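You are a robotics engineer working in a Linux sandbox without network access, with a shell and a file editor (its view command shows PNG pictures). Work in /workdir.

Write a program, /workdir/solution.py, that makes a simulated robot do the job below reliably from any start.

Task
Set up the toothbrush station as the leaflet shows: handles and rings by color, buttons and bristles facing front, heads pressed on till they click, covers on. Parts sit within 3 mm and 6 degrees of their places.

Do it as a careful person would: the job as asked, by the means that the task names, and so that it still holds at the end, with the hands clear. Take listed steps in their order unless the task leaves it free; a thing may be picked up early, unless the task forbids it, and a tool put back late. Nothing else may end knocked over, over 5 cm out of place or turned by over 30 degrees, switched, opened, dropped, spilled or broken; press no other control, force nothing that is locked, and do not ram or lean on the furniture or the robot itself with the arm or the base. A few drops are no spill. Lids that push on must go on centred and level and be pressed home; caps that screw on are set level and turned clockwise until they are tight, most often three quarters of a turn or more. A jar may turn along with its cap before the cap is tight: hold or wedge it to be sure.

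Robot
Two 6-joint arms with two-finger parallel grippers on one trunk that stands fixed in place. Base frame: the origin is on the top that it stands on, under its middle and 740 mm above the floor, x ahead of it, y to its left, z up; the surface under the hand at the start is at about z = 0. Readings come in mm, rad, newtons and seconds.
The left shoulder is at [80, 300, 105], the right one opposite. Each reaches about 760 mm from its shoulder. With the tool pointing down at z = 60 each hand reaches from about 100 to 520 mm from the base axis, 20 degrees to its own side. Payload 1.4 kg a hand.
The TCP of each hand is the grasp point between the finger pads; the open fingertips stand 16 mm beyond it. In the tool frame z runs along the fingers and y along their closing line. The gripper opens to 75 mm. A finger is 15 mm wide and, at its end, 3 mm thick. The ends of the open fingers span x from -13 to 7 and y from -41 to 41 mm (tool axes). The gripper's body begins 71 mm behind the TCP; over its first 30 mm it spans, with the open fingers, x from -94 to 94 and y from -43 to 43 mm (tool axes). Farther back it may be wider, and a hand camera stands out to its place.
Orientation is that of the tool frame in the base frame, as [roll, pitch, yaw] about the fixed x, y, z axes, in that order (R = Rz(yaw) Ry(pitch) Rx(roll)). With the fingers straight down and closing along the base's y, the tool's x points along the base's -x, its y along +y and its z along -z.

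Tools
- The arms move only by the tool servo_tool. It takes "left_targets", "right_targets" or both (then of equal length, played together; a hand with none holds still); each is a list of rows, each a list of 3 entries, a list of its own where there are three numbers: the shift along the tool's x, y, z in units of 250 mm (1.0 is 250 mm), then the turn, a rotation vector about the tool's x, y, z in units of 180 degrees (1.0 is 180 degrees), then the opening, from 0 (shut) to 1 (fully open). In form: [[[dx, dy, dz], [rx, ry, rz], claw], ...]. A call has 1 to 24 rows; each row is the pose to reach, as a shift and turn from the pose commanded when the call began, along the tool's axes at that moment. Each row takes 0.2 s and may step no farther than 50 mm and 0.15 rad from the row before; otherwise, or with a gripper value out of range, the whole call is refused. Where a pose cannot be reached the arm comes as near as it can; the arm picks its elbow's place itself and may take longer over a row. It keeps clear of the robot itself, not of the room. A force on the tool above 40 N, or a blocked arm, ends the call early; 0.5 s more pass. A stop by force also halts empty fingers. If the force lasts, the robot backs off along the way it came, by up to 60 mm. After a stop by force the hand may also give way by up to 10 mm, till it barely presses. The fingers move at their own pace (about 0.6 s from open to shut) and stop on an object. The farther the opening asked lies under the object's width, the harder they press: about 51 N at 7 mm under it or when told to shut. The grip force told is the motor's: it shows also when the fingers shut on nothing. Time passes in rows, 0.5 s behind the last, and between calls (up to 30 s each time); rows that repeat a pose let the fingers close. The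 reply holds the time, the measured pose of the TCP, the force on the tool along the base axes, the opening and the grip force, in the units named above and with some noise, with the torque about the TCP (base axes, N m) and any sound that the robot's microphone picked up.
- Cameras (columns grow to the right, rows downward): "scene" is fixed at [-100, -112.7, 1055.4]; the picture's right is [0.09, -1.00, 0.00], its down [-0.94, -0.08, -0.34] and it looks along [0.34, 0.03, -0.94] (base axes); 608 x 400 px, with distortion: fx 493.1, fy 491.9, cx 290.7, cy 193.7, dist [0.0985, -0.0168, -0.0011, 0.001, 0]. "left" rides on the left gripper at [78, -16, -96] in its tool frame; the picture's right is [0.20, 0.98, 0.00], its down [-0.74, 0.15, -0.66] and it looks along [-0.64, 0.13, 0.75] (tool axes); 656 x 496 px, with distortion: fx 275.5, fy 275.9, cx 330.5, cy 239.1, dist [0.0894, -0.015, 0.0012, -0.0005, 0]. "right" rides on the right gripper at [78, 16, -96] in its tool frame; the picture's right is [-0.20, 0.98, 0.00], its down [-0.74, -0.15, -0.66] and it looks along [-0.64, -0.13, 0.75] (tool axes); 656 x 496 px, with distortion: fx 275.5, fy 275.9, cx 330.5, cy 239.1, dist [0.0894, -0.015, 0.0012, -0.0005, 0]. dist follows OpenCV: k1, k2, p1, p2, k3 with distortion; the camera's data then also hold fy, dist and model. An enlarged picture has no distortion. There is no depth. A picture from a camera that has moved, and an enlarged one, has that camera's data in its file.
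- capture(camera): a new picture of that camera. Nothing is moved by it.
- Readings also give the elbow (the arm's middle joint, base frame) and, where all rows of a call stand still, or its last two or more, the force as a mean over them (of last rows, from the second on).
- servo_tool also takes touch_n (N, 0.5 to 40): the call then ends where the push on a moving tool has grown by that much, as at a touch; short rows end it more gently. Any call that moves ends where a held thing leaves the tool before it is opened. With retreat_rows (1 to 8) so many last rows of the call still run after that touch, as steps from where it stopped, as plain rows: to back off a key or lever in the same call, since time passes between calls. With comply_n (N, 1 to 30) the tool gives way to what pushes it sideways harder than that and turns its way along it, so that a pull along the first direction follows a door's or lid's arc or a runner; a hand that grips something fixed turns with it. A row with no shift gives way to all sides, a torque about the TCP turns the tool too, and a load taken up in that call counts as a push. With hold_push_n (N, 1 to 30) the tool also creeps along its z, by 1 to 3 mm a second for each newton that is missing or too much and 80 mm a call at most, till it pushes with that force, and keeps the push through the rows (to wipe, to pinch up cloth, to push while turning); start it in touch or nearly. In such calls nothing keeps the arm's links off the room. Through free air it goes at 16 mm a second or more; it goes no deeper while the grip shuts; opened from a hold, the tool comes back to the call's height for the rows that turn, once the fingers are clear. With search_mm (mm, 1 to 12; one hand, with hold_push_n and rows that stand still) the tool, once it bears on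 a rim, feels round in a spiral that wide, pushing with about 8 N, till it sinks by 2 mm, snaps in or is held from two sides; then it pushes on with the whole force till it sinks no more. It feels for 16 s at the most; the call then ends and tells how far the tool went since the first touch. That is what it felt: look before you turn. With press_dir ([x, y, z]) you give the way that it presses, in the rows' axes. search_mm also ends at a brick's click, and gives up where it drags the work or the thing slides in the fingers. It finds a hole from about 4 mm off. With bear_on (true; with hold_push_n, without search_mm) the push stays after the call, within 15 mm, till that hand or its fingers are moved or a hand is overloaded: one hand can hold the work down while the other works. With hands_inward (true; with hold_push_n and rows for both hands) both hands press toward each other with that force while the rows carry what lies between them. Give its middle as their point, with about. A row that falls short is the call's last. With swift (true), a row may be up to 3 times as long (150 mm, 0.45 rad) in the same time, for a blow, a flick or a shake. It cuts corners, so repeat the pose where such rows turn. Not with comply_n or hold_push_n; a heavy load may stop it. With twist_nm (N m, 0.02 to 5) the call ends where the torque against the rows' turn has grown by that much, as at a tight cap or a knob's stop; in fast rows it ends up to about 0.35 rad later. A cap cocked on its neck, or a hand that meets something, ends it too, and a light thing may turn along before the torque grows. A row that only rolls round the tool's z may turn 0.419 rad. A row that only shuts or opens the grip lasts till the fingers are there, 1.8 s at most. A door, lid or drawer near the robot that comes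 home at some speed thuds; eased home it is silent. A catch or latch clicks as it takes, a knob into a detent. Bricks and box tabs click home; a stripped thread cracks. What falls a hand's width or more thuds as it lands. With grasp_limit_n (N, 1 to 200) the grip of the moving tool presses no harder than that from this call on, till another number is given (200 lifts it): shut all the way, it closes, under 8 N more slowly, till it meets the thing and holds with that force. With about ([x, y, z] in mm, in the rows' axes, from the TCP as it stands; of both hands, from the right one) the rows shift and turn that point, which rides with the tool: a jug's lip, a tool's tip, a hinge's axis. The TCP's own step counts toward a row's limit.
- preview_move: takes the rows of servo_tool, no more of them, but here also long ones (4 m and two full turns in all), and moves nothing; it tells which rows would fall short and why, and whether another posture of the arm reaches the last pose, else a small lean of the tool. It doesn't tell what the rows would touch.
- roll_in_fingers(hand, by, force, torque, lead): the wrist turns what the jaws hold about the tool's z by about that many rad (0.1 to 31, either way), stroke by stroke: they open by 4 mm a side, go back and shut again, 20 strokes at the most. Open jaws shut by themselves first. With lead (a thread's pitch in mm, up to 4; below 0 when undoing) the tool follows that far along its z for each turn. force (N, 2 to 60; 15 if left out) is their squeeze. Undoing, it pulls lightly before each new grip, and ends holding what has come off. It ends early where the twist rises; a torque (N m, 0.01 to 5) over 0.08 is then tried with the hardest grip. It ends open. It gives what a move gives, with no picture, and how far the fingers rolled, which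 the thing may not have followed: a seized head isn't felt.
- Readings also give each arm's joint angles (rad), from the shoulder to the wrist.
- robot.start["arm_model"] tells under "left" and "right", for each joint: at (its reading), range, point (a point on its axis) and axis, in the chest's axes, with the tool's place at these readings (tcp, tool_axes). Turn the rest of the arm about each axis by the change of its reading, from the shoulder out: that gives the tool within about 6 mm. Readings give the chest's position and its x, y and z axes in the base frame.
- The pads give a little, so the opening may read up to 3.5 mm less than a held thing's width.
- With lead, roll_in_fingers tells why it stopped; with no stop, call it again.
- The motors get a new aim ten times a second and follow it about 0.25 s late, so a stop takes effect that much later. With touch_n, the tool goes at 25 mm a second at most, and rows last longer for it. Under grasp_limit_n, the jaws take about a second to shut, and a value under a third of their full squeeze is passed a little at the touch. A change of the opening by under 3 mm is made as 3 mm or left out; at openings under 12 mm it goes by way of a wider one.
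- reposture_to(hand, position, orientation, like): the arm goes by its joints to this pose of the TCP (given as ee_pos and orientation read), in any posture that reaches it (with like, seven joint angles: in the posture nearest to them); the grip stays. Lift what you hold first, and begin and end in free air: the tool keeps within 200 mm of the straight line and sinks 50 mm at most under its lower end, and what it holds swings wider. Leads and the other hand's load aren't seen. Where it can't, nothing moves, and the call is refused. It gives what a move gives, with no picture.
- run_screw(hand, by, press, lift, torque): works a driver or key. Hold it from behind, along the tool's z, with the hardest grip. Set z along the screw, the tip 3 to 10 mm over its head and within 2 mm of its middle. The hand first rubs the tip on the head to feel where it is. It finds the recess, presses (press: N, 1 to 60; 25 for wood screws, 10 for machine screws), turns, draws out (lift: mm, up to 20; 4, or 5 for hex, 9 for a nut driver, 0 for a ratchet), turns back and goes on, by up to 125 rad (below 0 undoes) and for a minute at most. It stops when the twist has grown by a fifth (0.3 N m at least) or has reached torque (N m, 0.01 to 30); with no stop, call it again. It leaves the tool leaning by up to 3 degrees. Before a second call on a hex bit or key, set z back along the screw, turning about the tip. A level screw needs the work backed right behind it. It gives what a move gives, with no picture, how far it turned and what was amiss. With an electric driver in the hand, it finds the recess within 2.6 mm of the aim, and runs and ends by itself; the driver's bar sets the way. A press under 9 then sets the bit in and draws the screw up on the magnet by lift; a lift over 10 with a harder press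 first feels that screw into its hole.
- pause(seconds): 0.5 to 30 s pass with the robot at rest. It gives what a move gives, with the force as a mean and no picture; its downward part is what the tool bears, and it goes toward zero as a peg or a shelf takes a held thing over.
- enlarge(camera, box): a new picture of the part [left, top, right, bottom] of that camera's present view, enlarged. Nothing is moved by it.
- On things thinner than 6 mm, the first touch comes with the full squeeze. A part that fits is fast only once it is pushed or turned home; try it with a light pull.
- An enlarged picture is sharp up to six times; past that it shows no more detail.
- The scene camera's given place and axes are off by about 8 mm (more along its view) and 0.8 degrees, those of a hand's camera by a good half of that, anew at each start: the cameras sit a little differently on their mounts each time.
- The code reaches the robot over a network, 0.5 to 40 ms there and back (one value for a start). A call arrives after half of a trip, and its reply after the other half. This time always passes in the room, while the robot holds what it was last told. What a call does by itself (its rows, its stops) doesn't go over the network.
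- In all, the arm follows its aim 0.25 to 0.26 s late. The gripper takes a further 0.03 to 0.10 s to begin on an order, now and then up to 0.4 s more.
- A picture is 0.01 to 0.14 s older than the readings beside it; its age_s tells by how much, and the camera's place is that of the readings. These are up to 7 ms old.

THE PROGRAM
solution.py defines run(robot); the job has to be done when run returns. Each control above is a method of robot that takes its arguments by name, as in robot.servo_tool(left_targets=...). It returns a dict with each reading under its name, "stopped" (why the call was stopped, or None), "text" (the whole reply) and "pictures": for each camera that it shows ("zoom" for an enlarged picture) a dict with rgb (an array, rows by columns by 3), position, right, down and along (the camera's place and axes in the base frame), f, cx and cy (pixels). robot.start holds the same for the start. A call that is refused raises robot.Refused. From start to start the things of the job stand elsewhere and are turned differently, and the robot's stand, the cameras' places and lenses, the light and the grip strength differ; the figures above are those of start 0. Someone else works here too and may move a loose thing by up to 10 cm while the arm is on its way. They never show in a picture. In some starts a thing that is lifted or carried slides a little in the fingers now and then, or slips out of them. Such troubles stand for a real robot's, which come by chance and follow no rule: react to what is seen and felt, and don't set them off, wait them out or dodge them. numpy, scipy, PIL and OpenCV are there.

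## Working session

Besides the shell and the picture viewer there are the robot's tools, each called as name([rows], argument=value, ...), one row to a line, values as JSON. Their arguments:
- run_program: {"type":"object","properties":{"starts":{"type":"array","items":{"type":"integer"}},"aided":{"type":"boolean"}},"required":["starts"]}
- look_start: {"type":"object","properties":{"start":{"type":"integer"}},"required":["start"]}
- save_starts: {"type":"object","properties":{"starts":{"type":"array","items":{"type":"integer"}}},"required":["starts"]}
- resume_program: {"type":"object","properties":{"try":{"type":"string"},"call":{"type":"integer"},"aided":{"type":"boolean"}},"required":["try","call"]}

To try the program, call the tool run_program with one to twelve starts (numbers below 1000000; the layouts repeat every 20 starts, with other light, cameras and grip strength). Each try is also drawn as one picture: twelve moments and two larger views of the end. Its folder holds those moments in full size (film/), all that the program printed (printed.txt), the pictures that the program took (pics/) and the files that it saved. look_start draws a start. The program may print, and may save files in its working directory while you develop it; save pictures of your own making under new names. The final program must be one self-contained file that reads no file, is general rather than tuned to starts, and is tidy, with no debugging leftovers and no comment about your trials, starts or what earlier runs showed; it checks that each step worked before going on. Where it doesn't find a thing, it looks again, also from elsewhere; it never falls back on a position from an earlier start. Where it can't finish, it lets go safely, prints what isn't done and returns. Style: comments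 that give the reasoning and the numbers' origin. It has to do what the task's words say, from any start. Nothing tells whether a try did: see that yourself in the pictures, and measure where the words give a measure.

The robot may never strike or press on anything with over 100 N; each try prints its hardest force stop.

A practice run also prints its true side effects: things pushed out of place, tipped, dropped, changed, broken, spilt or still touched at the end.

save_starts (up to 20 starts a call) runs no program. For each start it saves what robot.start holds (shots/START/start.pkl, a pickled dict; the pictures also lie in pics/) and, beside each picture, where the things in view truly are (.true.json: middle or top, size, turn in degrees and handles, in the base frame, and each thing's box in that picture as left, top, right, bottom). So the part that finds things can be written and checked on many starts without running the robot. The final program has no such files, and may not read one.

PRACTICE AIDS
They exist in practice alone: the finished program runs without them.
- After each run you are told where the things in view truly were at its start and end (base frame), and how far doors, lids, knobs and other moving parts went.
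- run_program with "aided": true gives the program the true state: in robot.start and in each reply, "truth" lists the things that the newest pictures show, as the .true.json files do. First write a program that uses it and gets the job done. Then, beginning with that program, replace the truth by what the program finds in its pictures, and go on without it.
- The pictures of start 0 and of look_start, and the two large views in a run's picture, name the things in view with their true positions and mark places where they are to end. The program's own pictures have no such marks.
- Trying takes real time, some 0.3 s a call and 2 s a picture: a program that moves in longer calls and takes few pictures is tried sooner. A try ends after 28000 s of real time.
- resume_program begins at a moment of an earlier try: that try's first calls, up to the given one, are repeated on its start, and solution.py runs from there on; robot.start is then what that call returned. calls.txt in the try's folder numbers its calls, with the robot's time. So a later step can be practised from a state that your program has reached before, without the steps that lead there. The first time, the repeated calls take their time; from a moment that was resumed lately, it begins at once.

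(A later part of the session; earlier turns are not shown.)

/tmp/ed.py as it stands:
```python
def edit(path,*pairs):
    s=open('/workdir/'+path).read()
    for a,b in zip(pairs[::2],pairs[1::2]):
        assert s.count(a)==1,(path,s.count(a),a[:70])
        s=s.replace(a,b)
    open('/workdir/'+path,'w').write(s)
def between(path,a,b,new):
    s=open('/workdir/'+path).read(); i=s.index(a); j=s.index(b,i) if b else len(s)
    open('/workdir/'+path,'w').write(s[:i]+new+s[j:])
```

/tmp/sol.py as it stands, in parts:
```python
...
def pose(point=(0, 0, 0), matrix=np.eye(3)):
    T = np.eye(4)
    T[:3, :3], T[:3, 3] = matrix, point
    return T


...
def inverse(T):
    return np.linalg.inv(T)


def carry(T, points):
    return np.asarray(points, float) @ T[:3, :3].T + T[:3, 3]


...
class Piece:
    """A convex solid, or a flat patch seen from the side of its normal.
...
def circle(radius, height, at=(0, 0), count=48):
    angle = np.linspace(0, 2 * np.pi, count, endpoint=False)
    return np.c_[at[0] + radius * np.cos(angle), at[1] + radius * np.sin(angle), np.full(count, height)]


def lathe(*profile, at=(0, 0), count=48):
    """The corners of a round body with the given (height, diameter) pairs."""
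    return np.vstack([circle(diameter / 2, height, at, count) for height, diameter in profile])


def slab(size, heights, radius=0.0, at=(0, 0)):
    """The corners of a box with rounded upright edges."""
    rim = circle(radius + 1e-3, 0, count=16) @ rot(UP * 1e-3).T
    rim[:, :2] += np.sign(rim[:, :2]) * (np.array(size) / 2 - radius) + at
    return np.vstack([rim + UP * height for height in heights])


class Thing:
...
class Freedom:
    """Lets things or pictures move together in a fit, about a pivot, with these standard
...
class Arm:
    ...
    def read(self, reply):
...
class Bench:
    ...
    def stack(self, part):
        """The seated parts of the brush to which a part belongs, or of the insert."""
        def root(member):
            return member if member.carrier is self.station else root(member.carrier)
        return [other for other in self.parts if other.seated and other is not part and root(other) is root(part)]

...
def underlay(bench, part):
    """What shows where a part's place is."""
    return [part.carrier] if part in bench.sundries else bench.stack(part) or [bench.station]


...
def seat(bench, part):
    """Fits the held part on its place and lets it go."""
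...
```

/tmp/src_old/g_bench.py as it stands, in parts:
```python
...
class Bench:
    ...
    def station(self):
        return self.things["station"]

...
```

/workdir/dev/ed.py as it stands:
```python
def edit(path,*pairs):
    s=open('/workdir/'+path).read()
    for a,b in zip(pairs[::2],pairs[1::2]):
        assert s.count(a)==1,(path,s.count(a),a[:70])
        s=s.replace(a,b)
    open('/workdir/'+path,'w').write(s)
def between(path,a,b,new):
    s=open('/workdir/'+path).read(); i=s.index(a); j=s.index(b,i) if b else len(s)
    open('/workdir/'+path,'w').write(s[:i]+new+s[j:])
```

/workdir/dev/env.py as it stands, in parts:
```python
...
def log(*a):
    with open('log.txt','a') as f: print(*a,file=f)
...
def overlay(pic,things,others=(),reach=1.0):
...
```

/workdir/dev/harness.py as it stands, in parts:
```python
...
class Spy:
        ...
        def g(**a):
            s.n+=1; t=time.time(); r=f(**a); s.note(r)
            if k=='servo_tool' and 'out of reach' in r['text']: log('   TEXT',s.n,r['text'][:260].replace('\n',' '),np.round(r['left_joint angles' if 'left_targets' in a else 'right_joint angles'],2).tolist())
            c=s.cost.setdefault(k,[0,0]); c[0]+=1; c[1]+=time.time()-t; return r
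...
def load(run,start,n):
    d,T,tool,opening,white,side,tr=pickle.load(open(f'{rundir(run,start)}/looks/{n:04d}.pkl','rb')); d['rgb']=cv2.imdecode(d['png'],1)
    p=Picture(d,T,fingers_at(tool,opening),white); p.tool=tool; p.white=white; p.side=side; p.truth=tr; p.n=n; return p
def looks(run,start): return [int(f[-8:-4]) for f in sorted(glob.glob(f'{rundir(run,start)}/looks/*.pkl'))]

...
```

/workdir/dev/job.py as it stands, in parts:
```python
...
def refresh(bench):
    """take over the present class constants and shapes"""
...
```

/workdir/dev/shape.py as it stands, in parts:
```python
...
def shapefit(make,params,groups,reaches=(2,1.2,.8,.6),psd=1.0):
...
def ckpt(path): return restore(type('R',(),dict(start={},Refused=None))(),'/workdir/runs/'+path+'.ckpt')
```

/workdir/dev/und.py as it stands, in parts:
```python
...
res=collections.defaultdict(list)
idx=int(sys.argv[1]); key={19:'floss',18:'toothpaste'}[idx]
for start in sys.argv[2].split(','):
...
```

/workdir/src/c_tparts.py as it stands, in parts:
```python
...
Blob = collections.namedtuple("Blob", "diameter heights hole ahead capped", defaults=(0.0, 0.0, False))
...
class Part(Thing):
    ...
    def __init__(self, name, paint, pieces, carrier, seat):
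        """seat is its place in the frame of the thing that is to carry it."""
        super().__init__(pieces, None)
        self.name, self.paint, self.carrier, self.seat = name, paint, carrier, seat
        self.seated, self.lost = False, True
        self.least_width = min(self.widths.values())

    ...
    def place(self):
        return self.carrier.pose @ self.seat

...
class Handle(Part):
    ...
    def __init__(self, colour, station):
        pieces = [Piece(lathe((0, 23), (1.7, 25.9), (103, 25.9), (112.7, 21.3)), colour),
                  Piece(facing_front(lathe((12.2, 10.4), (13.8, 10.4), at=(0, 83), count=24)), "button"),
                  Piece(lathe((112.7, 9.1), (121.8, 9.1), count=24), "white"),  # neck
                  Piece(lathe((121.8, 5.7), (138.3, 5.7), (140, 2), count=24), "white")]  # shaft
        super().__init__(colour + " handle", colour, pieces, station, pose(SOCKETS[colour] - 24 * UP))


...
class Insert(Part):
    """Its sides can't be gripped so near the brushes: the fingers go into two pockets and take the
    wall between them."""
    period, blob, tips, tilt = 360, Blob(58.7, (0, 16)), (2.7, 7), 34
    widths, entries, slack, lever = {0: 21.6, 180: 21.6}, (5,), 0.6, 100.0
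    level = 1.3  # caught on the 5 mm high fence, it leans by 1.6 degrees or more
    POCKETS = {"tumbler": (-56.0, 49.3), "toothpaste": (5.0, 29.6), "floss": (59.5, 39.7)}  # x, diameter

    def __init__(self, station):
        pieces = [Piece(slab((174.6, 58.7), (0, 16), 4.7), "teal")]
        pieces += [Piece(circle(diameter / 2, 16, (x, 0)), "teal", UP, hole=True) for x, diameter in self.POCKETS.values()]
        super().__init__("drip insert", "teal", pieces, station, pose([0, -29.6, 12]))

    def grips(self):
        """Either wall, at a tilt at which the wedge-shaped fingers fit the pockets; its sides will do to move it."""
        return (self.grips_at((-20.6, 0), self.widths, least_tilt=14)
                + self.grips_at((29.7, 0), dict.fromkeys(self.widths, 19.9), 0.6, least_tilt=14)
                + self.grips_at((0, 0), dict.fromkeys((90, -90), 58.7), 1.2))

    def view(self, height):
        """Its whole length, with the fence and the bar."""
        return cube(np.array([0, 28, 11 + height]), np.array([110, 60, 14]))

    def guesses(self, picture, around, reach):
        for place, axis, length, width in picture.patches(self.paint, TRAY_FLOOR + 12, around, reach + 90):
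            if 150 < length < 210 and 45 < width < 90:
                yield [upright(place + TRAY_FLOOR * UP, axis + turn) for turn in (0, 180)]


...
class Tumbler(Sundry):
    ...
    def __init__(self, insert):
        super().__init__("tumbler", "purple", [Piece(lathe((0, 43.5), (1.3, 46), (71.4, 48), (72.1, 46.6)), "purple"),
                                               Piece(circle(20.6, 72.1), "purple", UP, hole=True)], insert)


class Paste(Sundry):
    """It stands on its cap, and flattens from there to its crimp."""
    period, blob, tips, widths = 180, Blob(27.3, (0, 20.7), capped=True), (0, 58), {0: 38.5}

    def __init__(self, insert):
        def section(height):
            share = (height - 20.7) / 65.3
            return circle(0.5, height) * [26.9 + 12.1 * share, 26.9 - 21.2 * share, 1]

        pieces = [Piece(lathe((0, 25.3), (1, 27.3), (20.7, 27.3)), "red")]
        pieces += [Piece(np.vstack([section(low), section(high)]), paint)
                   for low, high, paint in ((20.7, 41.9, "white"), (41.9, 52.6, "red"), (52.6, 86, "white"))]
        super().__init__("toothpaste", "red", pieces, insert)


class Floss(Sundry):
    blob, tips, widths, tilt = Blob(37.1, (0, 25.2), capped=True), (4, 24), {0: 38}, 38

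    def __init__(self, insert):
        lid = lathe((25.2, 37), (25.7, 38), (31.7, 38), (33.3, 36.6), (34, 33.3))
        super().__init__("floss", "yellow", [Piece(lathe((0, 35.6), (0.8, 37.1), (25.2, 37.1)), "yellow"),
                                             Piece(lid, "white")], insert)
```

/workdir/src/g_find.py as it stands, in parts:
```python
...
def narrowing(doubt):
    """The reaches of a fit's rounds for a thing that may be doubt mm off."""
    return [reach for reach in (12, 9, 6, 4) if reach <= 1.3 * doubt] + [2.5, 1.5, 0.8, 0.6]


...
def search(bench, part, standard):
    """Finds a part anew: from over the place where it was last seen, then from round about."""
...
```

View /workdir/v/a.png

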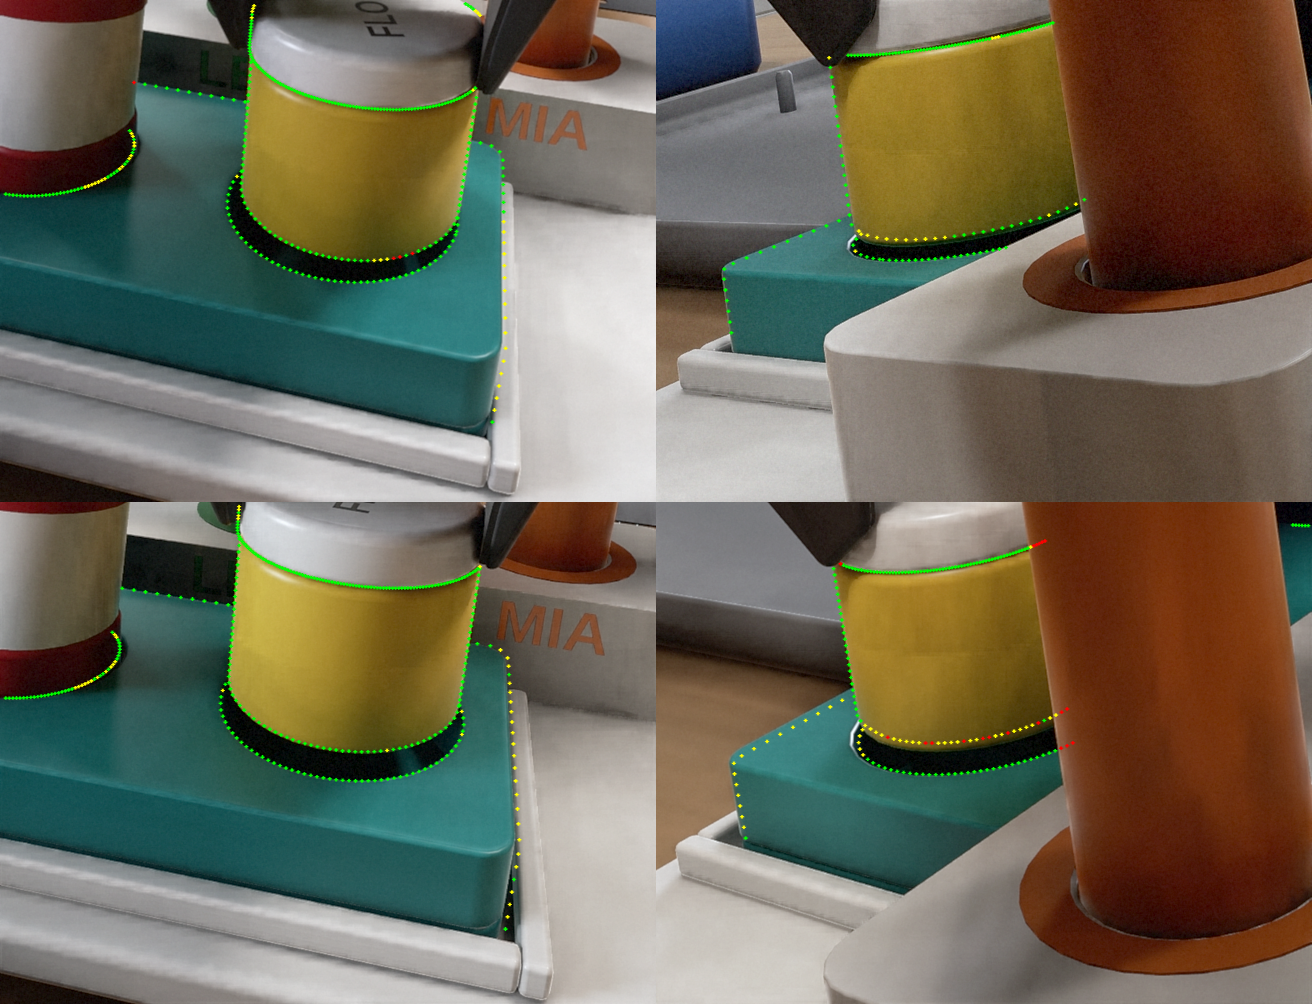

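```bash
cd /workdir; cat dev/shape.py; python3 - <<'E'
import json,glob,collections
S=collections.defaultdict(collections.Counter)
for f in glob.glob('/workdir/shots/*/pics/*scene.true.json'):
    d=json.load(open(f)); d=d if isinstance(d,list) else d.get('things',d)
    for t in d: S[t['name'].rstrip('0123456789')][tuple(t['size'])]+=1
for k,v in S.items(): print(k,dict(v))
E
```

```text
# shape calibration: shapefit(make, params, groups); group = dict(pics=[...], pose=T, fixed=[Thing...], make_args=(), sd=(shift,turn))
def shapefit(make,params,groups,reaches=(2,1.2,.8,.6),psd=1.0):
    names=list(params); p=np.array([params[k] for k in names],float); p0=p.copy()
    def mv(T,x,piv): return pose(piv+x[:3],rot(x[3:]))@pose(-piv)@T
    for reach in reaches:
        obs=[]; off=len(p); slots=[]
        for g in groups:
            g['thing']=Thing(make(dict(zip(names,p)),*g.get('args',())),g['pose']); allt=[g['thing']]+g.get('fixed',[])
            g['piv']=g['pose'][:3,3].copy(); g['o']=off; off+=6*(1+len(g['pics']))
            for k,pic in enumerate(g['pics']):
                for ti,t in enumerate(allt):
                    for pi,pc in enumerate(t.pieces):
                        if not pc.paint: continue
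                        X,N=pic.outline(t,pc,allt+g.get('hide',[]))
                        if len(X):
                            f,w=pic.edges(X,N,pc.paint,reach); sc=pic.focal[0]/np.linalg.norm(X-pic.eye,axis=1)
                            ok=w>0.5
                            if ok.any(): obs.append((g,k,ti,pi,f[ok],N[ok]*(-1 if pc.hole else 1),1/(0.1*sc[ok]+0.5)))
        def res(x):
            out=[(x[:len(p)]+p-p0)/psd]; P=dict(zip(names,p+x[:len(p)])); cache={}
            for g in groups:
                o=g['o']; s,t=g.get('sd',(5,2)); sd=np.r_[np.ones(3)*s,np.ones(3)*np.radians(t)]; out.append(x[o:o+6]/sd)
                out.append(x[o+6:o+6+6*len(g['pics'])]/np.tile([5,5,5,.02,.02,.02] if g.get('fixed') else [.3,.3,.3,.003,.003,.003],len(g['pics'])))
            for g,k,ti,pi,f,N,w in obs:
                o=g['o']; a=g.get('args',())
                if a not in cache: cache[a]=make(P,*a,corners=True)
                C=carry(mv(g['pose'],x[o:o+6],g['piv']),cache[a][pi]) if ti==0 else carry(g['fixed'][ti-1].pose,g['fixed'][ti-1].pieces[pi].corners)
                pic=g['pics'][k]; u=pic.pixels(carry(inverse(mv(pic.pose,x[o+6+6*k:o+12+6*k],g['piv'])),C))
                out.append(((u@N.T).max(0)-(f*N).sum(1))*w)
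            return np.concatenate(out)
        r=least_squares(res,np.zeros(off),loss='cauchy',f_scale=1.5*reach,max_nfev=6,x_scale='jac',diff_step=None); x=r.x
        p+=x[:len(p)]
        for g in groups:
            o=g['o']; g['pose']=mv(g['pose'],x[o:o+6],g['piv'])
            for k,pic in enumerate(g['pics']): pic.pose=mv(pic.pose,x[o+6+6*k:o+12+6*k],g['piv'])
    sd=np.sqrt(np.diag(np.linalg.pinv(r.jac.T@r.jac)))[:len(p)]
    print('  '.join(f'{k}={v:.2f}±{s:.2f}' for k,v,s in zip(names,p,sd)))
    P=dict(zip(names,p))
    for g in groups: g['thing']=Thing(make(P,*g.get('args',())),g['pose'])
    return P
def maker(f):
    def make(P,*a,corners=False):
        L=f(type('P',(),P),*a)
        return [np.asarray(l[0],float) for l in L] if corners else [Piece(*l) for l in L]
    return make
def ckpt(path): return restore(type('R',(),dict(start={},Refused=None))(),'/workdir/runs/'+path+'.ckpt')
toothbrush station {(270.0, 140.0, 36.0): 20}
drip insert {(175.0, 59.0, 16.0): 20}
rinsing tumbler {(48.0, 48.0, 72.0): 20}
travel toothpaste {(39.0, 28.0, 86.0): 19}
floss pot {(38.0, 38.0, 34.0): 20}
blue brush handle {(26.0, 26.0, 139.0): 20}
blue name ring {(22.0, 21.0, 9.0): 20}
bristle cover {(20.0, 23.0, 30.0): 61}
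pink brush handle {(26.0, 26.0, 139.0): 20}
pink name ring {(22.0, 21.0, 9.0): 20}
green brush handle {(26.0, 26.0, 139.0): 20}
green name ring {(22.0, 21.0, 9.0): 20}
orange brush handle {(26.0, 26.0, 139.0): 20}
orange name ring {(22.0, 21.0, 9.0): 20}
```

```bash
cd /workdir; cat > /tmp/t.py <<'E'
exec(open('/workdir/dev/env.py').read())
from scipy.optimize import least_squares
import re
def pairs(start,key,lo,hi):
    L=open(f'runs/032_start{start}/log.txt').read().split('PART '+key)[1].split('PART')[0].splitlines(); ns=[]; al=looks(32,start)
    for l in L:
        if l.startswith('  measure'):
            v=np.array(re.search(r'\[([^\]]*)\]',l)[1].split(),float); n=int(l.split()[-1])
            if lo<v[2]<hi and n not in [m for m,_ in ns] and n+1 in al and load(32,start,n+1).side=='right': ns.append((n,v))
    return ns
groups=[]
for start in (0,5,14,15,16,18,19):
    b=ckpt(f'032_start{start}/p15'); refresh(b); part=b.parts[16]; part.pose=None
    for n,v in [pairs(start,'drip insert',-3,25)[i] for i in (0,-1)]:
        ps=[load(32,start,n),load(32,start,n+1)]; ps[1].hand+=ps[0].hand
        part.pose=part.place@pose(v)
        fr=[Freedom(part,3,2)]+[Freedom([p]+([part] if i==0 else []),3,0.4,part.pose[:3,3]) for i,p in enumerate(ps)]
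        fit([(p,t) for p in ps for t in [part,b.station]],fr,narrowing(5),b.things)
        groups.append(dict(pics=ps,pose=part.pose,fixed=[b.station],hide=[t for t in b.parts[:16]]))
@maker
def make(P):
    body=np.vstack([slab((P.L,P.W),(0,16-P.c),P.r),slab((P.L-2*P.c,P.W-2*P.c),(16,),P.r-P.c)])
    return [(body,'teal')]+[(circle(d/2,16,(x,y)),'teal',UP,True) for x,y,d in ((P.x1,P.y1,P.d1),(P.x2,P.y2,P.d2),(P.x3,P.y3,P.d3))]
P=shapefit(make,dict(L=174.6,W=58.7,r=4.7,c=0.5,x1=-56,y1=0,d1=49.3,x2=5,y2=0,d2=29.6,x3=59.5,y3=0,d3=39.7),groups,reaches=(1.5,1,.6))
ims=[np.hstack([overlay(p,[g['thing']]+g['fixed'],g['hide'])[::-1,::-1] for p in g['pics']]) for g in groups[:2]]
cv2.imwrite('v/a.png',np.vstack(ims))
E
time timeout 570 python3 /tmp/t.py
```

```text
L=174.63±0.20  W=58.66±0.15  r=4.57±0.20  c=-0.11±0.04  x1=-55.85±0.07  y1=-0.13±0.10  d1=49.28±0.06  x2=5.26±0.07  y2=-0.07±0.07  d2=29.36±0.04  x3=59.59±0.07  y3=-0.16±0.06  d3=39.63±0.04
real	1m48.874s
user	1m58.272s
sys	0m0.851s
```

View /workdir/v/a.png

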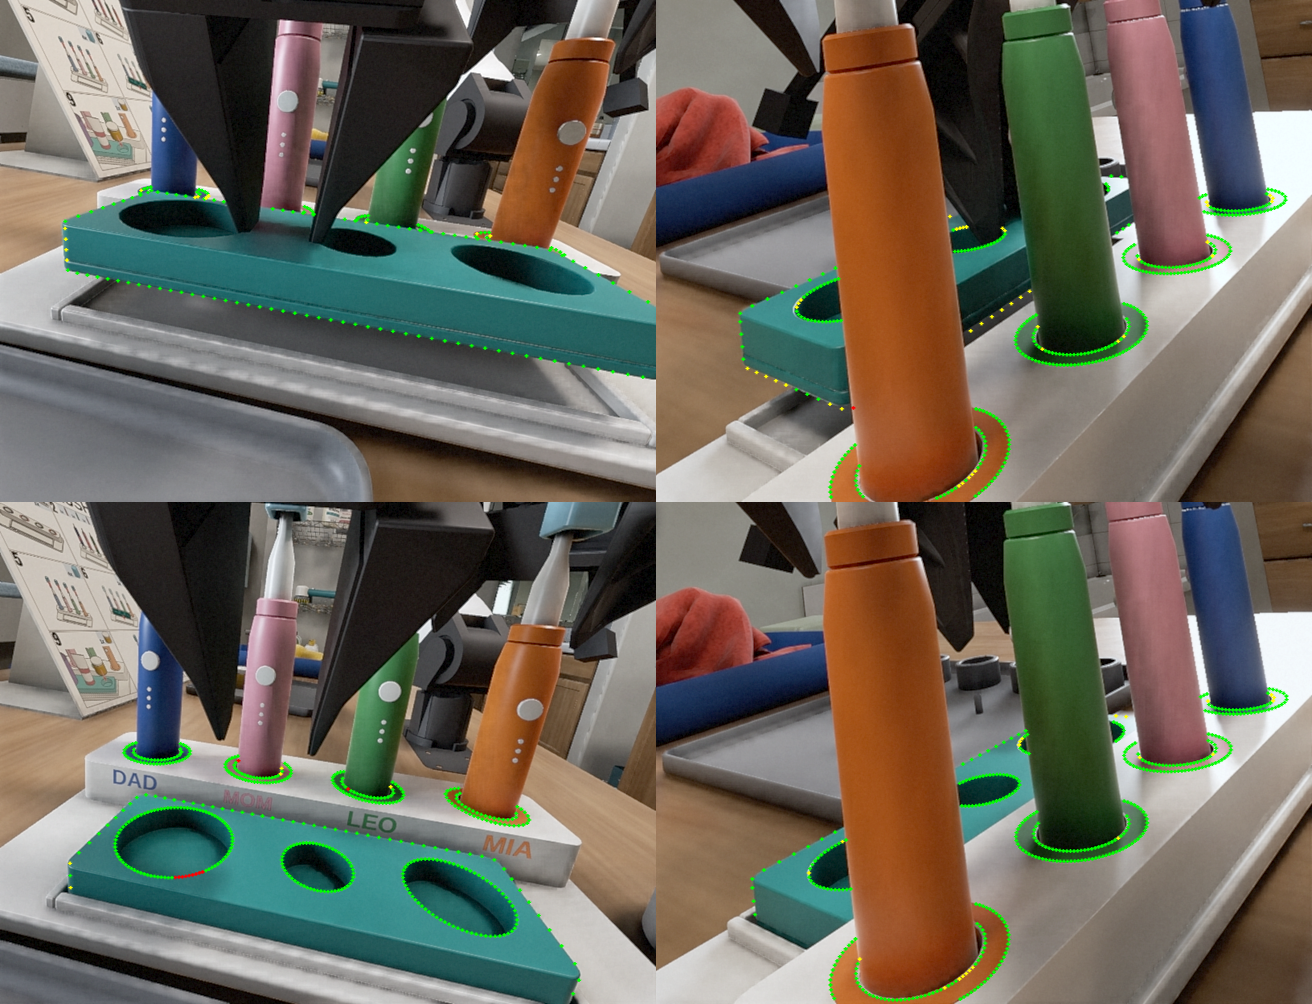

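```bash
cd /workdir; cat > dev/fshape.py <<'E'
exec(open('/workdir/dev/env.py').read())
from scipy.optimize import least_squares
import re
def pairs(start,key,lo,hi):
    L=open(f'runs/032_start{start}/log.txt').read().split('PART '+key)[1].split('PART')[0].splitlines(); ns=[]; al=looks(32,start)
    for l in L:
        if l.startswith('  measure'):
            v=np.array(re.search(r'\[([^\]]*)\]',l)[1].split(),float); n=int(l.split()[-1])
            if lo<v[2]<hi and n not in [m for m,_ in ns] and n+1 in al and load(32,start,n+1).side=='right': ns.append((n,v))
    return ns
def gather(idx,key,starts,which=(0,1)):
    groups=[]
    for start in starts:
        b=ckpt(f'032_start{start}/p{idx-1}'); refresh(b); part=b.parts[idx]; ins=b.parts[16]; part.pose=None
        pr=pairs(start,key,12,30)
        for n,v in [pr[i] for i in which if i<len(pr)]:
            ps=[load(32,start,n),load(32,start,n+1)]; ps[1].hand+=ps[0].hand
            part.pose=part.place@pose(v)
            fr=[Freedom(part,3,2)]+[Freedom([p]+([part] if i==0 else []),3,0.4,part.pose[:3,3]) for i,p in enumerate(ps)]
            fit([(p,t) for p in ps for t in [part,ins]],fr,narrowing(5),b.things)
            groups.append(dict(pics=ps,pose=part.pose,fixed=[ins],hide=[t for t in b.parts[:idx] if t is not ins]+[b.station],n=(start,n)))
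    return groups
def show(groups):
    ims=[np.hstack([overlay(p,[g['thing']]+g['fixed'],g['hide'])[::-1,::-1] for p in g['pics']]) for g in groups]
    cv2.imwrite('v/a.png',np.vstack(ims))
E
cat > /tmp/t.py <<'E'
exec(open('/workdir/dev/fshape.py').read())
groups=gather(19,'floss',(0,16,5,14,15,18,19,6))
@maker
def make(P):
    lid=lathe((P.h,P.dl-1),(P.h+0.5,P.dl),(31.7,P.dl),(33.3,P.dl-1.4),(34,33.3))
    return [(lathe((0,P.d0),(0.8,P.d),(P.h,P.d2)),'yellow'),(lid,'white')]
P=shapefit(make,dict(d0=35.6,d=37.1,d2=37.1,h=25.2,dl=38),groups,reaches=(1.5,1,.6))
show([groups[1],groups[2]])
E
time timeout 570 python3 /tmp/t.py
```

```text
d0=37.18±0.09  d=37.34±0.09  d2=37.35±0.05  h=25.26±0.04  dl=37.60±0.06
real	1m16.274s
user	1m20.959s
sys	0m0.391s
```

View /workdir/v/a.png

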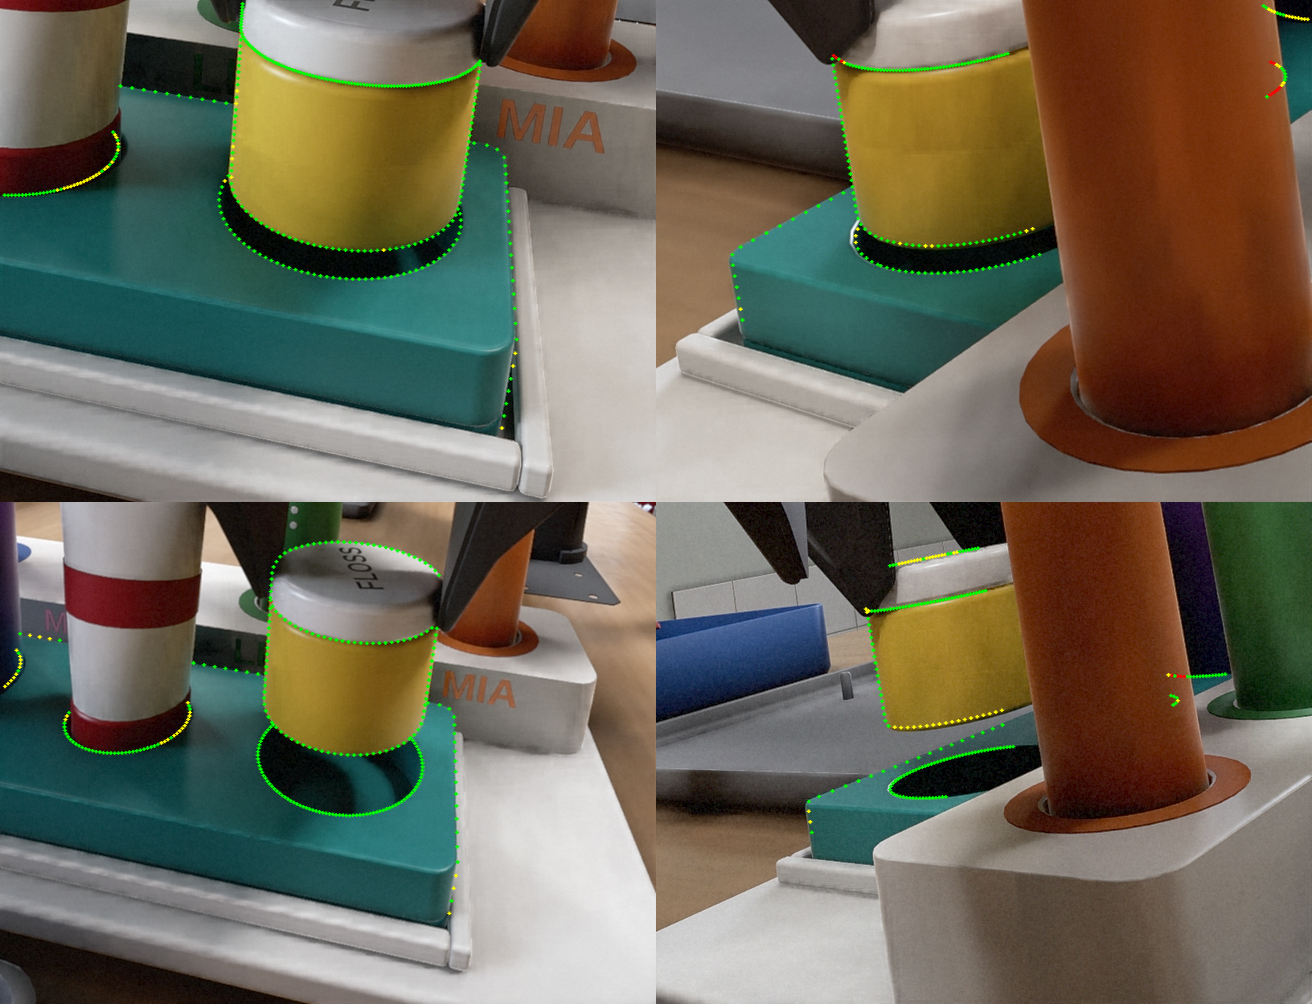

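```bash
cd /workdir; cat > /tmp/t.py <<'E'
exec(open('/workdir/dev/fshape.py').read())
groups=gather(19,'floss',(0,16,5,14,15,18,19,6))
@maker
def make(P):
    lid=lathe((P.h,P.dl-1),(P.h+0.5,P.dl),(P.H-2.3,P.dl),(P.H-0.7,P.dl-1.4),(P.H,P.dt))
    return [(lathe((0,P.d0),(0.8,P.d),(P.h,P.d2)),'yellow'),(lid,'white')]
P=dict(d0=36.6,d=37.8,d2=37.8,h=26,dl=38,H=34,dt=34)
for k in range(2): P=shapefit(make,P,groups,reaches=(1.5,1,.7,.7),psd=2)
show([groups[1],groups[2]])
E
time timeout 570 python3 /tmp/t.py
```

```text
d0=36.96±0.11  d=37.65±0.06  d2=37.54±0.05  h=25.63±0.05  dl=38.09±0.06  H=34.00±0.06  dt=34.50±0.25
d0=37.01±0.10  d=37.68±0.05  d2=37.54±0.05  h=25.61±0.04  dl=37.91±0.05  H=34.00±0.06  dt=34.92±0.20
real	3m14.255s
user	3m26.977s
sys	0m0.701s
```

View /workdir/v/a.png

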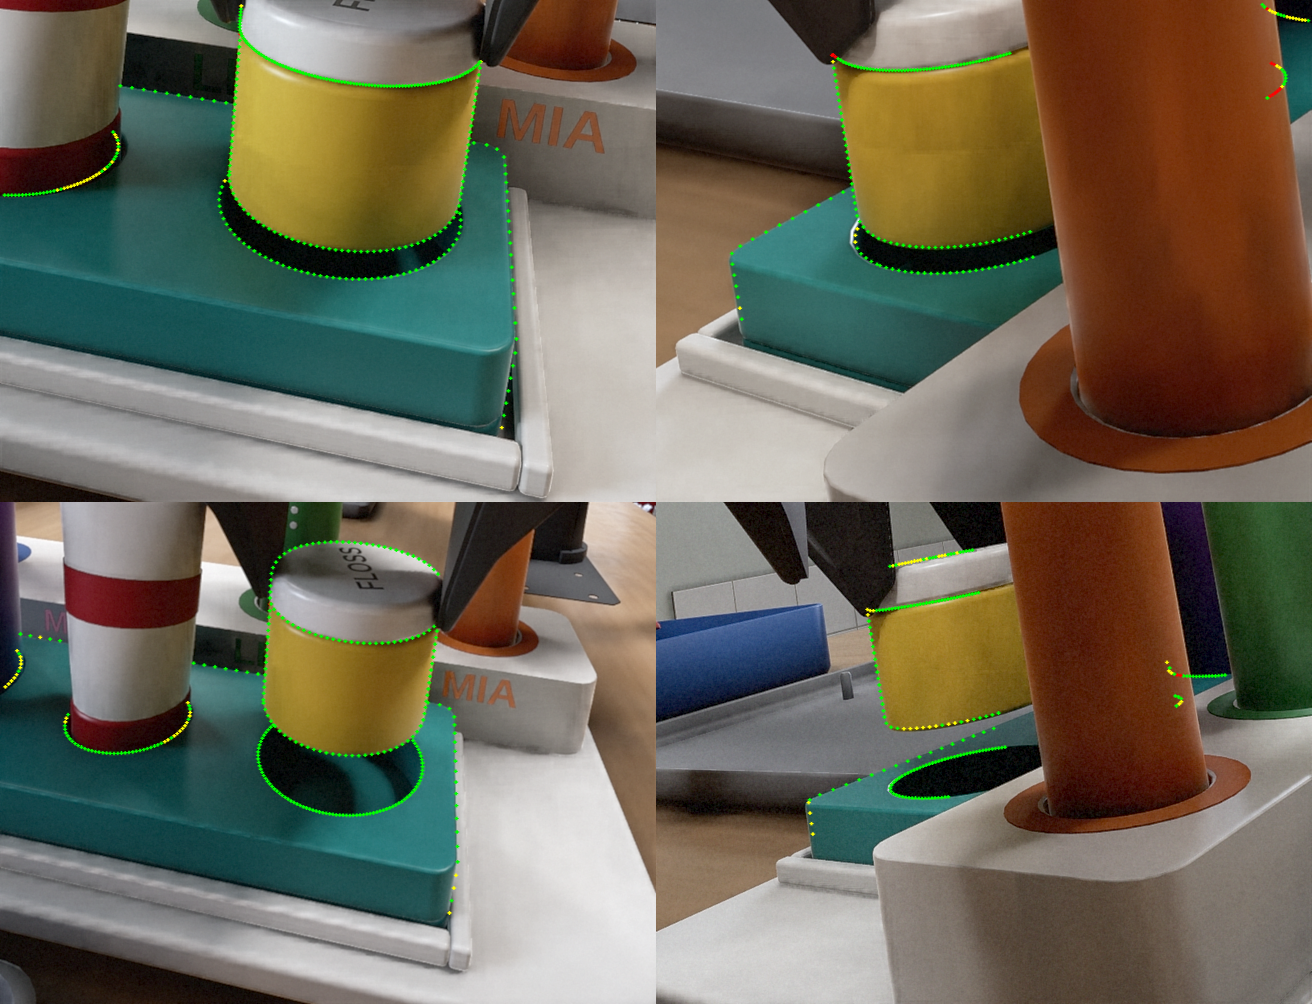

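```bash
cd /workdir; cat > /tmp/t1.py <<'E'
exec(open('/workdir/dev/fshape.py').read())
groups=gather(18,'toothpaste',(0,16,5,14,15,18,19,6))
@maker
def make(P):
    def section(height):
        share = (height - P.h) / (86-P.h)
        return circle(0.5, height) * [P.a0 + (P.a1-P.a0) * share, P.b0 + (P.b1-P.b0) * share, 1]
    return [(lathe((0,P.d0),(1,P.d),(P.h,P.d)),'red')]+[(np.vstack([section(lo),section(hi)]),c) for lo,hi,c in ((P.h,P.r0,'white'),(P.r0,P.r1,'red'),(P.r1,86,'white'))]
P=dict(d0=26,d=27.7,h=20.7,a0=27.2,a1=39,b0=27.2,b1=5.7,r0=41.9,r1=52.6)
for k in range(2): P=shapefit(make,P,groups,reaches=(1.5,1,.7),psd=2)
ims=[np.hstack([overlay(p,[g['thing']]+g['fixed'],g['hide'])[::-1,::-1] for p in g['pics']]) for g in groups[1:3]]
cv2.imwrite('v/b.png',np.vstack(ims))
E
cat > /tmp/t2.py <<'E'
exec(open('/workdir/dev/fshape.py').read())
groups=gather(17,'tumbler',(0,16,5,14,15,18,19,6))
@maker
def make(P):
    return [(lathe((0,P.d0),(1.3,P.d),(71.4,P.d1),(72.1,46.6)),'purple'),(circle(20.6,72.1),'purple',UP,True)]
P=dict(d0=44.5,d=46.5,d1=48)
for k in range(2): P=shapefit(make,P,groups,reaches=(1.5,1,.7),psd=2)
show(groups[1:3])
E
(timeout 570 python3 /tmp/t1.py > /tmp/o1 2>&1 &  timeout 570 python3 /tmp/t2.py > /tmp/o2 2>&1; wait); cat /tmp/o1 /tmp/o2
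```

```text
d0=25.03±0.15  d=27.83±0.03  h=20.56±0.04  a0=27.15±0.03  a1=38.71±0.08  b0=27.17±0.10  b1=6.98±0.35  r0=41.98±0.05  r1=52.79±0.06
d0=24.73±0.19  d=27.95±0.03  h=20.50±0.04  a0=27.20±0.02  a1=38.61±0.07  b0=27.11±0.10  b1=8.10±0.32  r0=42.06±0.05  r1=52.91±0.05
d0=44.16±0.15  d=46.45±0.10  d1=48.08±0.08
d0=44.15±0.17  d=46.46±0.12  d1=48.10±0.08
```

```bash
cd /workdir; cat > /tmp/e.py <<'E'
exec(open('/workdir/dev/ed.py').read())
edit('src/c_tparts.py',
'''{"tumbler": (-56.0, 49.3), "toothpaste": (5.0, 29.6), "floss": (59.5, 39.7)}''','''{"tumbler": (-55.9, 49.3), "toothpaste": (5.3, 29.4), "floss": (59.6, 39.6)}''',
'''        pieces = [Piece(slab((174.6, 58.7), (0, 16), 4.7), "teal")]
        pieces += [Piece(circle(diameter / 2, 16, (x, 0)), "teal", UP, hole=True) for x, diameter in self.POCKETS.values()]
''','''        pieces = [Piece(np.vstack([slab((173.4, 57.5), (0,), 4.1), slab((174.6, 58.7), (0.8, 16), 4.7)]), "teal")]
        pieces += [Piece(circle(width / 2, 16, (x, 0)), "teal", UP, hole=True) for x, width in self.POCKETS.values()]
''',
'''        super().__init__("tumbler", "purple", [Piece(lathe((0, 43.5), (1.3, 46), (71.4, 48), (72.1, 46.6)), "purple"),
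                                               Piece(circle(20.6, 72.1), "purple", UP, hole=True)], insert)
''','''        pieces = [Piece(lathe((0, 44.2), (1.3, 46.5), (71.4, 48.1), (72.1, 46.6)), "purple"),
                  Piece(circle(20.6, 72.1), "purple", UP, hole=True)]
        super().__init__("tumbler", "purple", pieces, insert)
''',
'Blob(27.3, (0, 20.7), capped=True)','Blob(27.9, (0, 20.5), capped=True)',
'''            share = (height - 20.7) / 65.3
            return circle(0.5, height) * [26.9 + 12.1 * share, 26.9 - 21.2 * share, 1]

        pieces = [Piece(lathe((0, 25.3), (1, 27.3), (20.7, 27.3)), "red")]''','''            share = (height - 20.5) / 65.5
            return circle(0.5, height) * [27.2 + 11.5 * share, 27.2 - 20.5 * share, 1]

        pieces = [Piece(lathe((0, 25), (1, 27.9), (20.5, 27.9)), "red")]''',
'((20.7, 41.9, "white"), (41.9, 52.6, "red"), (52.6, 86, "white"))','((20.5, 42, "white"), (42, 52.9, "red"), (52.9, 86, "white"))',
'Blob(37.1, (0, 25.2), capped=True)','Blob(37.8, (0, 25.7), capped=True)',
'lathe((25.2, 37), (25.7, 38), (31.7, 38), (33.3, 36.6), (34, 33.3))','lathe((25.7, 37), (26.2, 38), (31.7, 38), (33.3, 36.6), (34, 34.8))',
'lathe((0, 35.6), (0.8, 37.1), (25.2, 37.1))','lathe((0, 37), (0.8, 37.8), (25.7, 37.7))')
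E
python3 /tmp/e.py; sed -i "s/key={19:'floss',18:'toothpaste'}/key={19:'floss',18:'toothpaste',17:'tumbler'}/" dev/und.py; (timeout 570 python3 dev/und.py 19 9,16,17,0,14,15,18,19,5,6 | tail -4 > /tmp/o1 &  (timeout 570 python3 dev/und.py 18 9,16,17,0,14,15,18,19,5,6 | tail -4;  timeout 570 python3 dev/und.py 17 9,16,17,0,14,15,18,19,5,6 | tail -2) > /tmp/o2; wait); cat /tmp/o1 /tmp/o2
```

```text
(2, True) [-0.79 -0.09  0.38] [0.54 0.36 0.37]
(2, False) [-0.55 -0.05  0.35] [0.49 0.42 0.29]
(1, True) [-0.47 -1.41  1.14] [0.66 1.27 0.78]
(1, False) [-0.21 -1.33  1.09] [0.62 0.91 0.5 ]
(2, True) [-1.08  0.02 -0.29] [0.47 0.74 0.35]
(2, False) [-1.06  0.04 -0.22] [0.49 0.7  0.32]
(1, True) [-1.08 -0.62  0.4 ] [0.51 0.74 0.54]
(1, False) [-1.   -0.61  0.53] [0.51 0.74 0.37]
(2, False) [-0.62 -0.33 -0.51] [0.48 0.71 0.75]
(1, False) [-0.34 -1.5  -0.09] [0.42 0.62 1.38]
```

```bash
cd /workdir; cat > dev/mono.py <<'E'
exec(open('/workdir/dev/fshape.py').read())
def pairs2(start,name,lo,hi):
    L=open(f'runs/032_start{start}/log.txt').read().split('PART '+name)[1].split('PART')[0].splitlines(); ns=[]; al=looks(32,start)
    for l in L:
        if l.startswith('  measure'):
            v,w=[np.array(x.split(),float) for x in re.findall(r'\[([^\[\],]*)\]',l)[:2]]; n=int(l.split()[-1])
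            if lo<v[2]<hi and n not in [m[0] for m in ns] and n+1 in al and load(32,start,n+1).side=='right': ns.append((n,v,w))
    return ns
if __name__=='__main__':
  for kind in map(int,sys.argv[1].split(',')):
    E=[];S=[]
    for start,k in ((0,0),(5,1),(14,2),(15,3),(16,0),(18,1),(19,2),(6,3),(17,1),(9,2)):
        idx=kind*4+k if kind<4 else 16
        b=ckpt(f'032_start{start}/p{idx}'); refresh(b); part=b.parts[idx]; part.seated=False; under=underlay(b,part); stack=b.stack(part)
        e=part.entries[-1]
        for n,v,w in pairs2(start,part.name,e+1,e+6)[-1:]:
            ps=[load(32,start,n),load(32,start,n+1)]; ps[1].hand+=ps[0].hand
            part.pose=part.place@pose(v,rot(np.radians(w))); out=[]
            for used in (2,1):
                fr=[Freedom(part,2,1)]+[Freedom([p]+([part] if i==0 else []),3,0.4,part.pose[:3,3]) for i,p in enumerate(ps)]
                if stack: fr.append(Freedom(stack,0.3,(1,1,2),stack[0].pose[:3,3]))
                fit([(p,t) for p in ps[:used] for t in [part]+under],fr,narrowing(5),b.things)
                out.append(carry(inverse(part.carrier.pose@pose(part.seat[:3,3])),part.pose[:3,3])@part.carrier.pose[:3,:3].T@b.station.pose[:3,:3])
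            E.append(out[1]-out[0])
    print(type(part).__name__,len(E),np.mean(E,0),np.std(E,0))
E
(timeout 570 python3 dev/mono.py 0,1,4 > /tmp/o1 2>&1 &  timeout 570 python3 dev/mono.py 2,3 > /tmp/o2 2>&1; wait); cat /tmp/o1 /tmp/o2
```

```text
Handle 10 [ 0.06 -0.44  0.54] [0.01 0.12 0.15]
Ring 10 [-0.06  0.52 -0.27] [0.05 0.31 0.18]
Insert 9 [ 0.02  0.36 -0.04] [0.09 0.46 0.09]
Head 8 [ 0.04 -0.18  0.1 ] [0.04 0.26 0.16]
Cover 9 [ 0.12 -1.23  0.82] [0.06 0.18 0.14]
```

```bash
cd /workdir; cat > /tmp/t1.py <<'E'
__name__='x'
exec(open('/workdir/dev/mono.py').read())
groups=[]
for start,k in ((0,0),(5,1),(14,2),(15,3),(16,0),(18,1),(19,2),(6,3),(17,1),(9,2)):
    idx=12+k; b=ckpt(f'032_start{start}/p{idx}'); refresh(b); part=b.parts[idx]; part.seated=False; under=underlay(b,part); stack=b.stack(part)
    for n,v,w in pairs2(start,part.name,27.5,50)[:2]:
        ps=[load(32,start,n),load(32,start,n+1)]; ps[1].hand+=ps[0].hand
        part.pose=part.place@pose(v,rot(np.radians(w)))
        fr=[Freedom(part,2,1)]+[Freedom([p]+([part] if i==0 else []),3,0.4,part.pose[:3,3]) for i,p in enumerate(ps)]+[Freedom(stack,0.3,(1,1,2),stack[0].pose[:3,3])]
        fit([(p,t) for p in ps for t in [part]+under],fr,narrowing(5),b.things)
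        groups.append(dict(pics=ps,pose=part.pose,fixed=[Thing(t.pieces,t.pose) for t in under[1:]],hide=[t for t in b.parts[:idx] if t not in under[1:]]))
@maker
def make(P):
    return [(np.vstack([slab((P.W-2*P.c,P.D-2*P.c),(0,),P.r-P.c),slab((P.W, P.D), (0.8, 27.5), P.r), slab((P.W-1.5, P.D-1.5), (P.H-0.75,), P.r-0.7), slab((P.W-5, P.D-5), (P.H,), 2.6)]),'dull sky')]
P=dict(W=20.1,D=23.1,r=4.4,c=0.2,H=30)
for k in range(2): P=shapefit(make,P,groups[:12],reaches=(1.2,.8,.6),psd=1)
show([groups[1],groups[3]])
E
time timeout 575 python3 /tmp/t1.py
```

```text
W=20.12±0.10  D=22.96±0.15  r=4.61±0.19  c=0.23±0.09  H=30.07±0.08
W=20.18±0.10  D=22.96±0.15  r=4.70±0.18  c=0.30±0.10  H=30.12±0.08
real	2m13.958s
user	2m25.971s
sys	0m0.612s
```

```bash
cd /workdir; ls runs/032_start0 | head -40 | tr '\n' ' '; echo; cat dev/sum.py; grep -h "  inspect" runs/032_start{0,9,17}/log.txt | cut -c1-100
```

```text
calls.txt film film.png inspect.ckpt log.txt looks p0.ckpt p1.ckpt p10.ckpt p11.ckpt p12.ckpt p13.ckpt p14.ckpt p15.ckpt p16.ckpt p17.ckpt p18.ckpt p19.ckpt p2.ckpt p3.ckpt p4.ckpt p5.ckpt p6.ckpt p7.ckpt p8.ckpt p9.ckpt pics printed.txt setup.ckpt solution.py 
#!/usr/bin/env python3
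# compact summary: sum.py RUN [START..]
import sys,glob,re,itertools
ds=sorted(glob.glob(f'/workdir/runs/{int(sys.argv[1]):03d}_*'),key=lambda d:int(d.split('start')[1]))
for d in ds:
    if len(sys.argv)>2 and d.split('start')[1] not in sys.argv[2:]: continue
    try: L=open(d+'/log.txt').read().splitlines()
    except Exception: continue
    out=[];last=0;part='setup'
    for l in L:
        l=re.sub(r'\s+',' ',l).strip()
        if l.startswith('PART'): part=l[5:].replace(' of the','').replace(' brush','')
        m=re.match(r'CHECKPOINT (\S+) call (\d+)',l)
        if m:
            n=int(m[2]); 
            if n-last>(120 if part in('setup','drip insert') else 75): out.append(f'[{part} {n-last}c]')
            last=n
        if re.match(r'TROUBLE|STOP|FAILED|SKIPPED|gone|\w*Error|\S*Trouble',l):
            out.append(re.sub(r'the |of |brush ','',l).replace('TROUBLE ','')[:70])
    res=[]
    for k,g in itertools.groupby(out,key=lambda s:re.sub(r'\d+$','',s)):
        g=list(g); res.append(g[0]+(f' x{len(g)}' if len(g)>1 else ''))
    print('==',d.split('/')[-1],'done',sum(l.startswith('DONE') for l in L),'calls',last,'|',' ; '.join(res)[:900])
  inspect cover of the blue brush [0.6 0.5] -0.1 True
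  inspect cover of the pink brush [1.1 0.1] 1.3 True
  inspect cover of the green brush [ 1.4 -0.2] 1.9 True
  inspect cover of the orange brush [ 1.9 -0. ] 0.0 True
  inspect drip insert [ 1.  -0.9] 0.2 True
  inspect tumbler [ 2.2 -0.5] 0.0 True
  inspect toothpaste [ 2.9 -0.3] 0.6 True
  inspect floss [0.8 0.3] 0.0 True
  inspect cover of the blue brush [ 0.5 -0.9] -0.8 True
  inspect cover of the pink brush [1.9 0. ] 2.8 True
  inspect cover of the green brush [2.1 0.6] 0.7 True
  inspect cover of the orange brush [2.7 0.2] -1.2 True
  inspect drip insert [ 1.  -1.3] -0.3 True
  inspect tumbler [ 1.1 -1.1] 0.0 True
  inspect toothpaste [ 1.8 -1. ] -1.7 True
  inspect floss [0.8 0.2] 0.0 True
  inspect cover of the blue brush [0.6 0.3] -1.0 True
  inspect cover of the pink brush [ 1.2 -0.3] -1.7 True
  inspect cover of the green brush [1.5 0.2] 1.3 True
  inspect cover of the orange brush [ 3.2 -0.4] -1.4 True
  inspect drip insert [ 0.3 -1.7] 0.7 True
  inspect tumbler [ 1.5 -0.6] 0.0 True
  inspect toothpaste [2.4 0.1] -1.1 True
  inspect floss [2.4 0.8] 0.0 True
```

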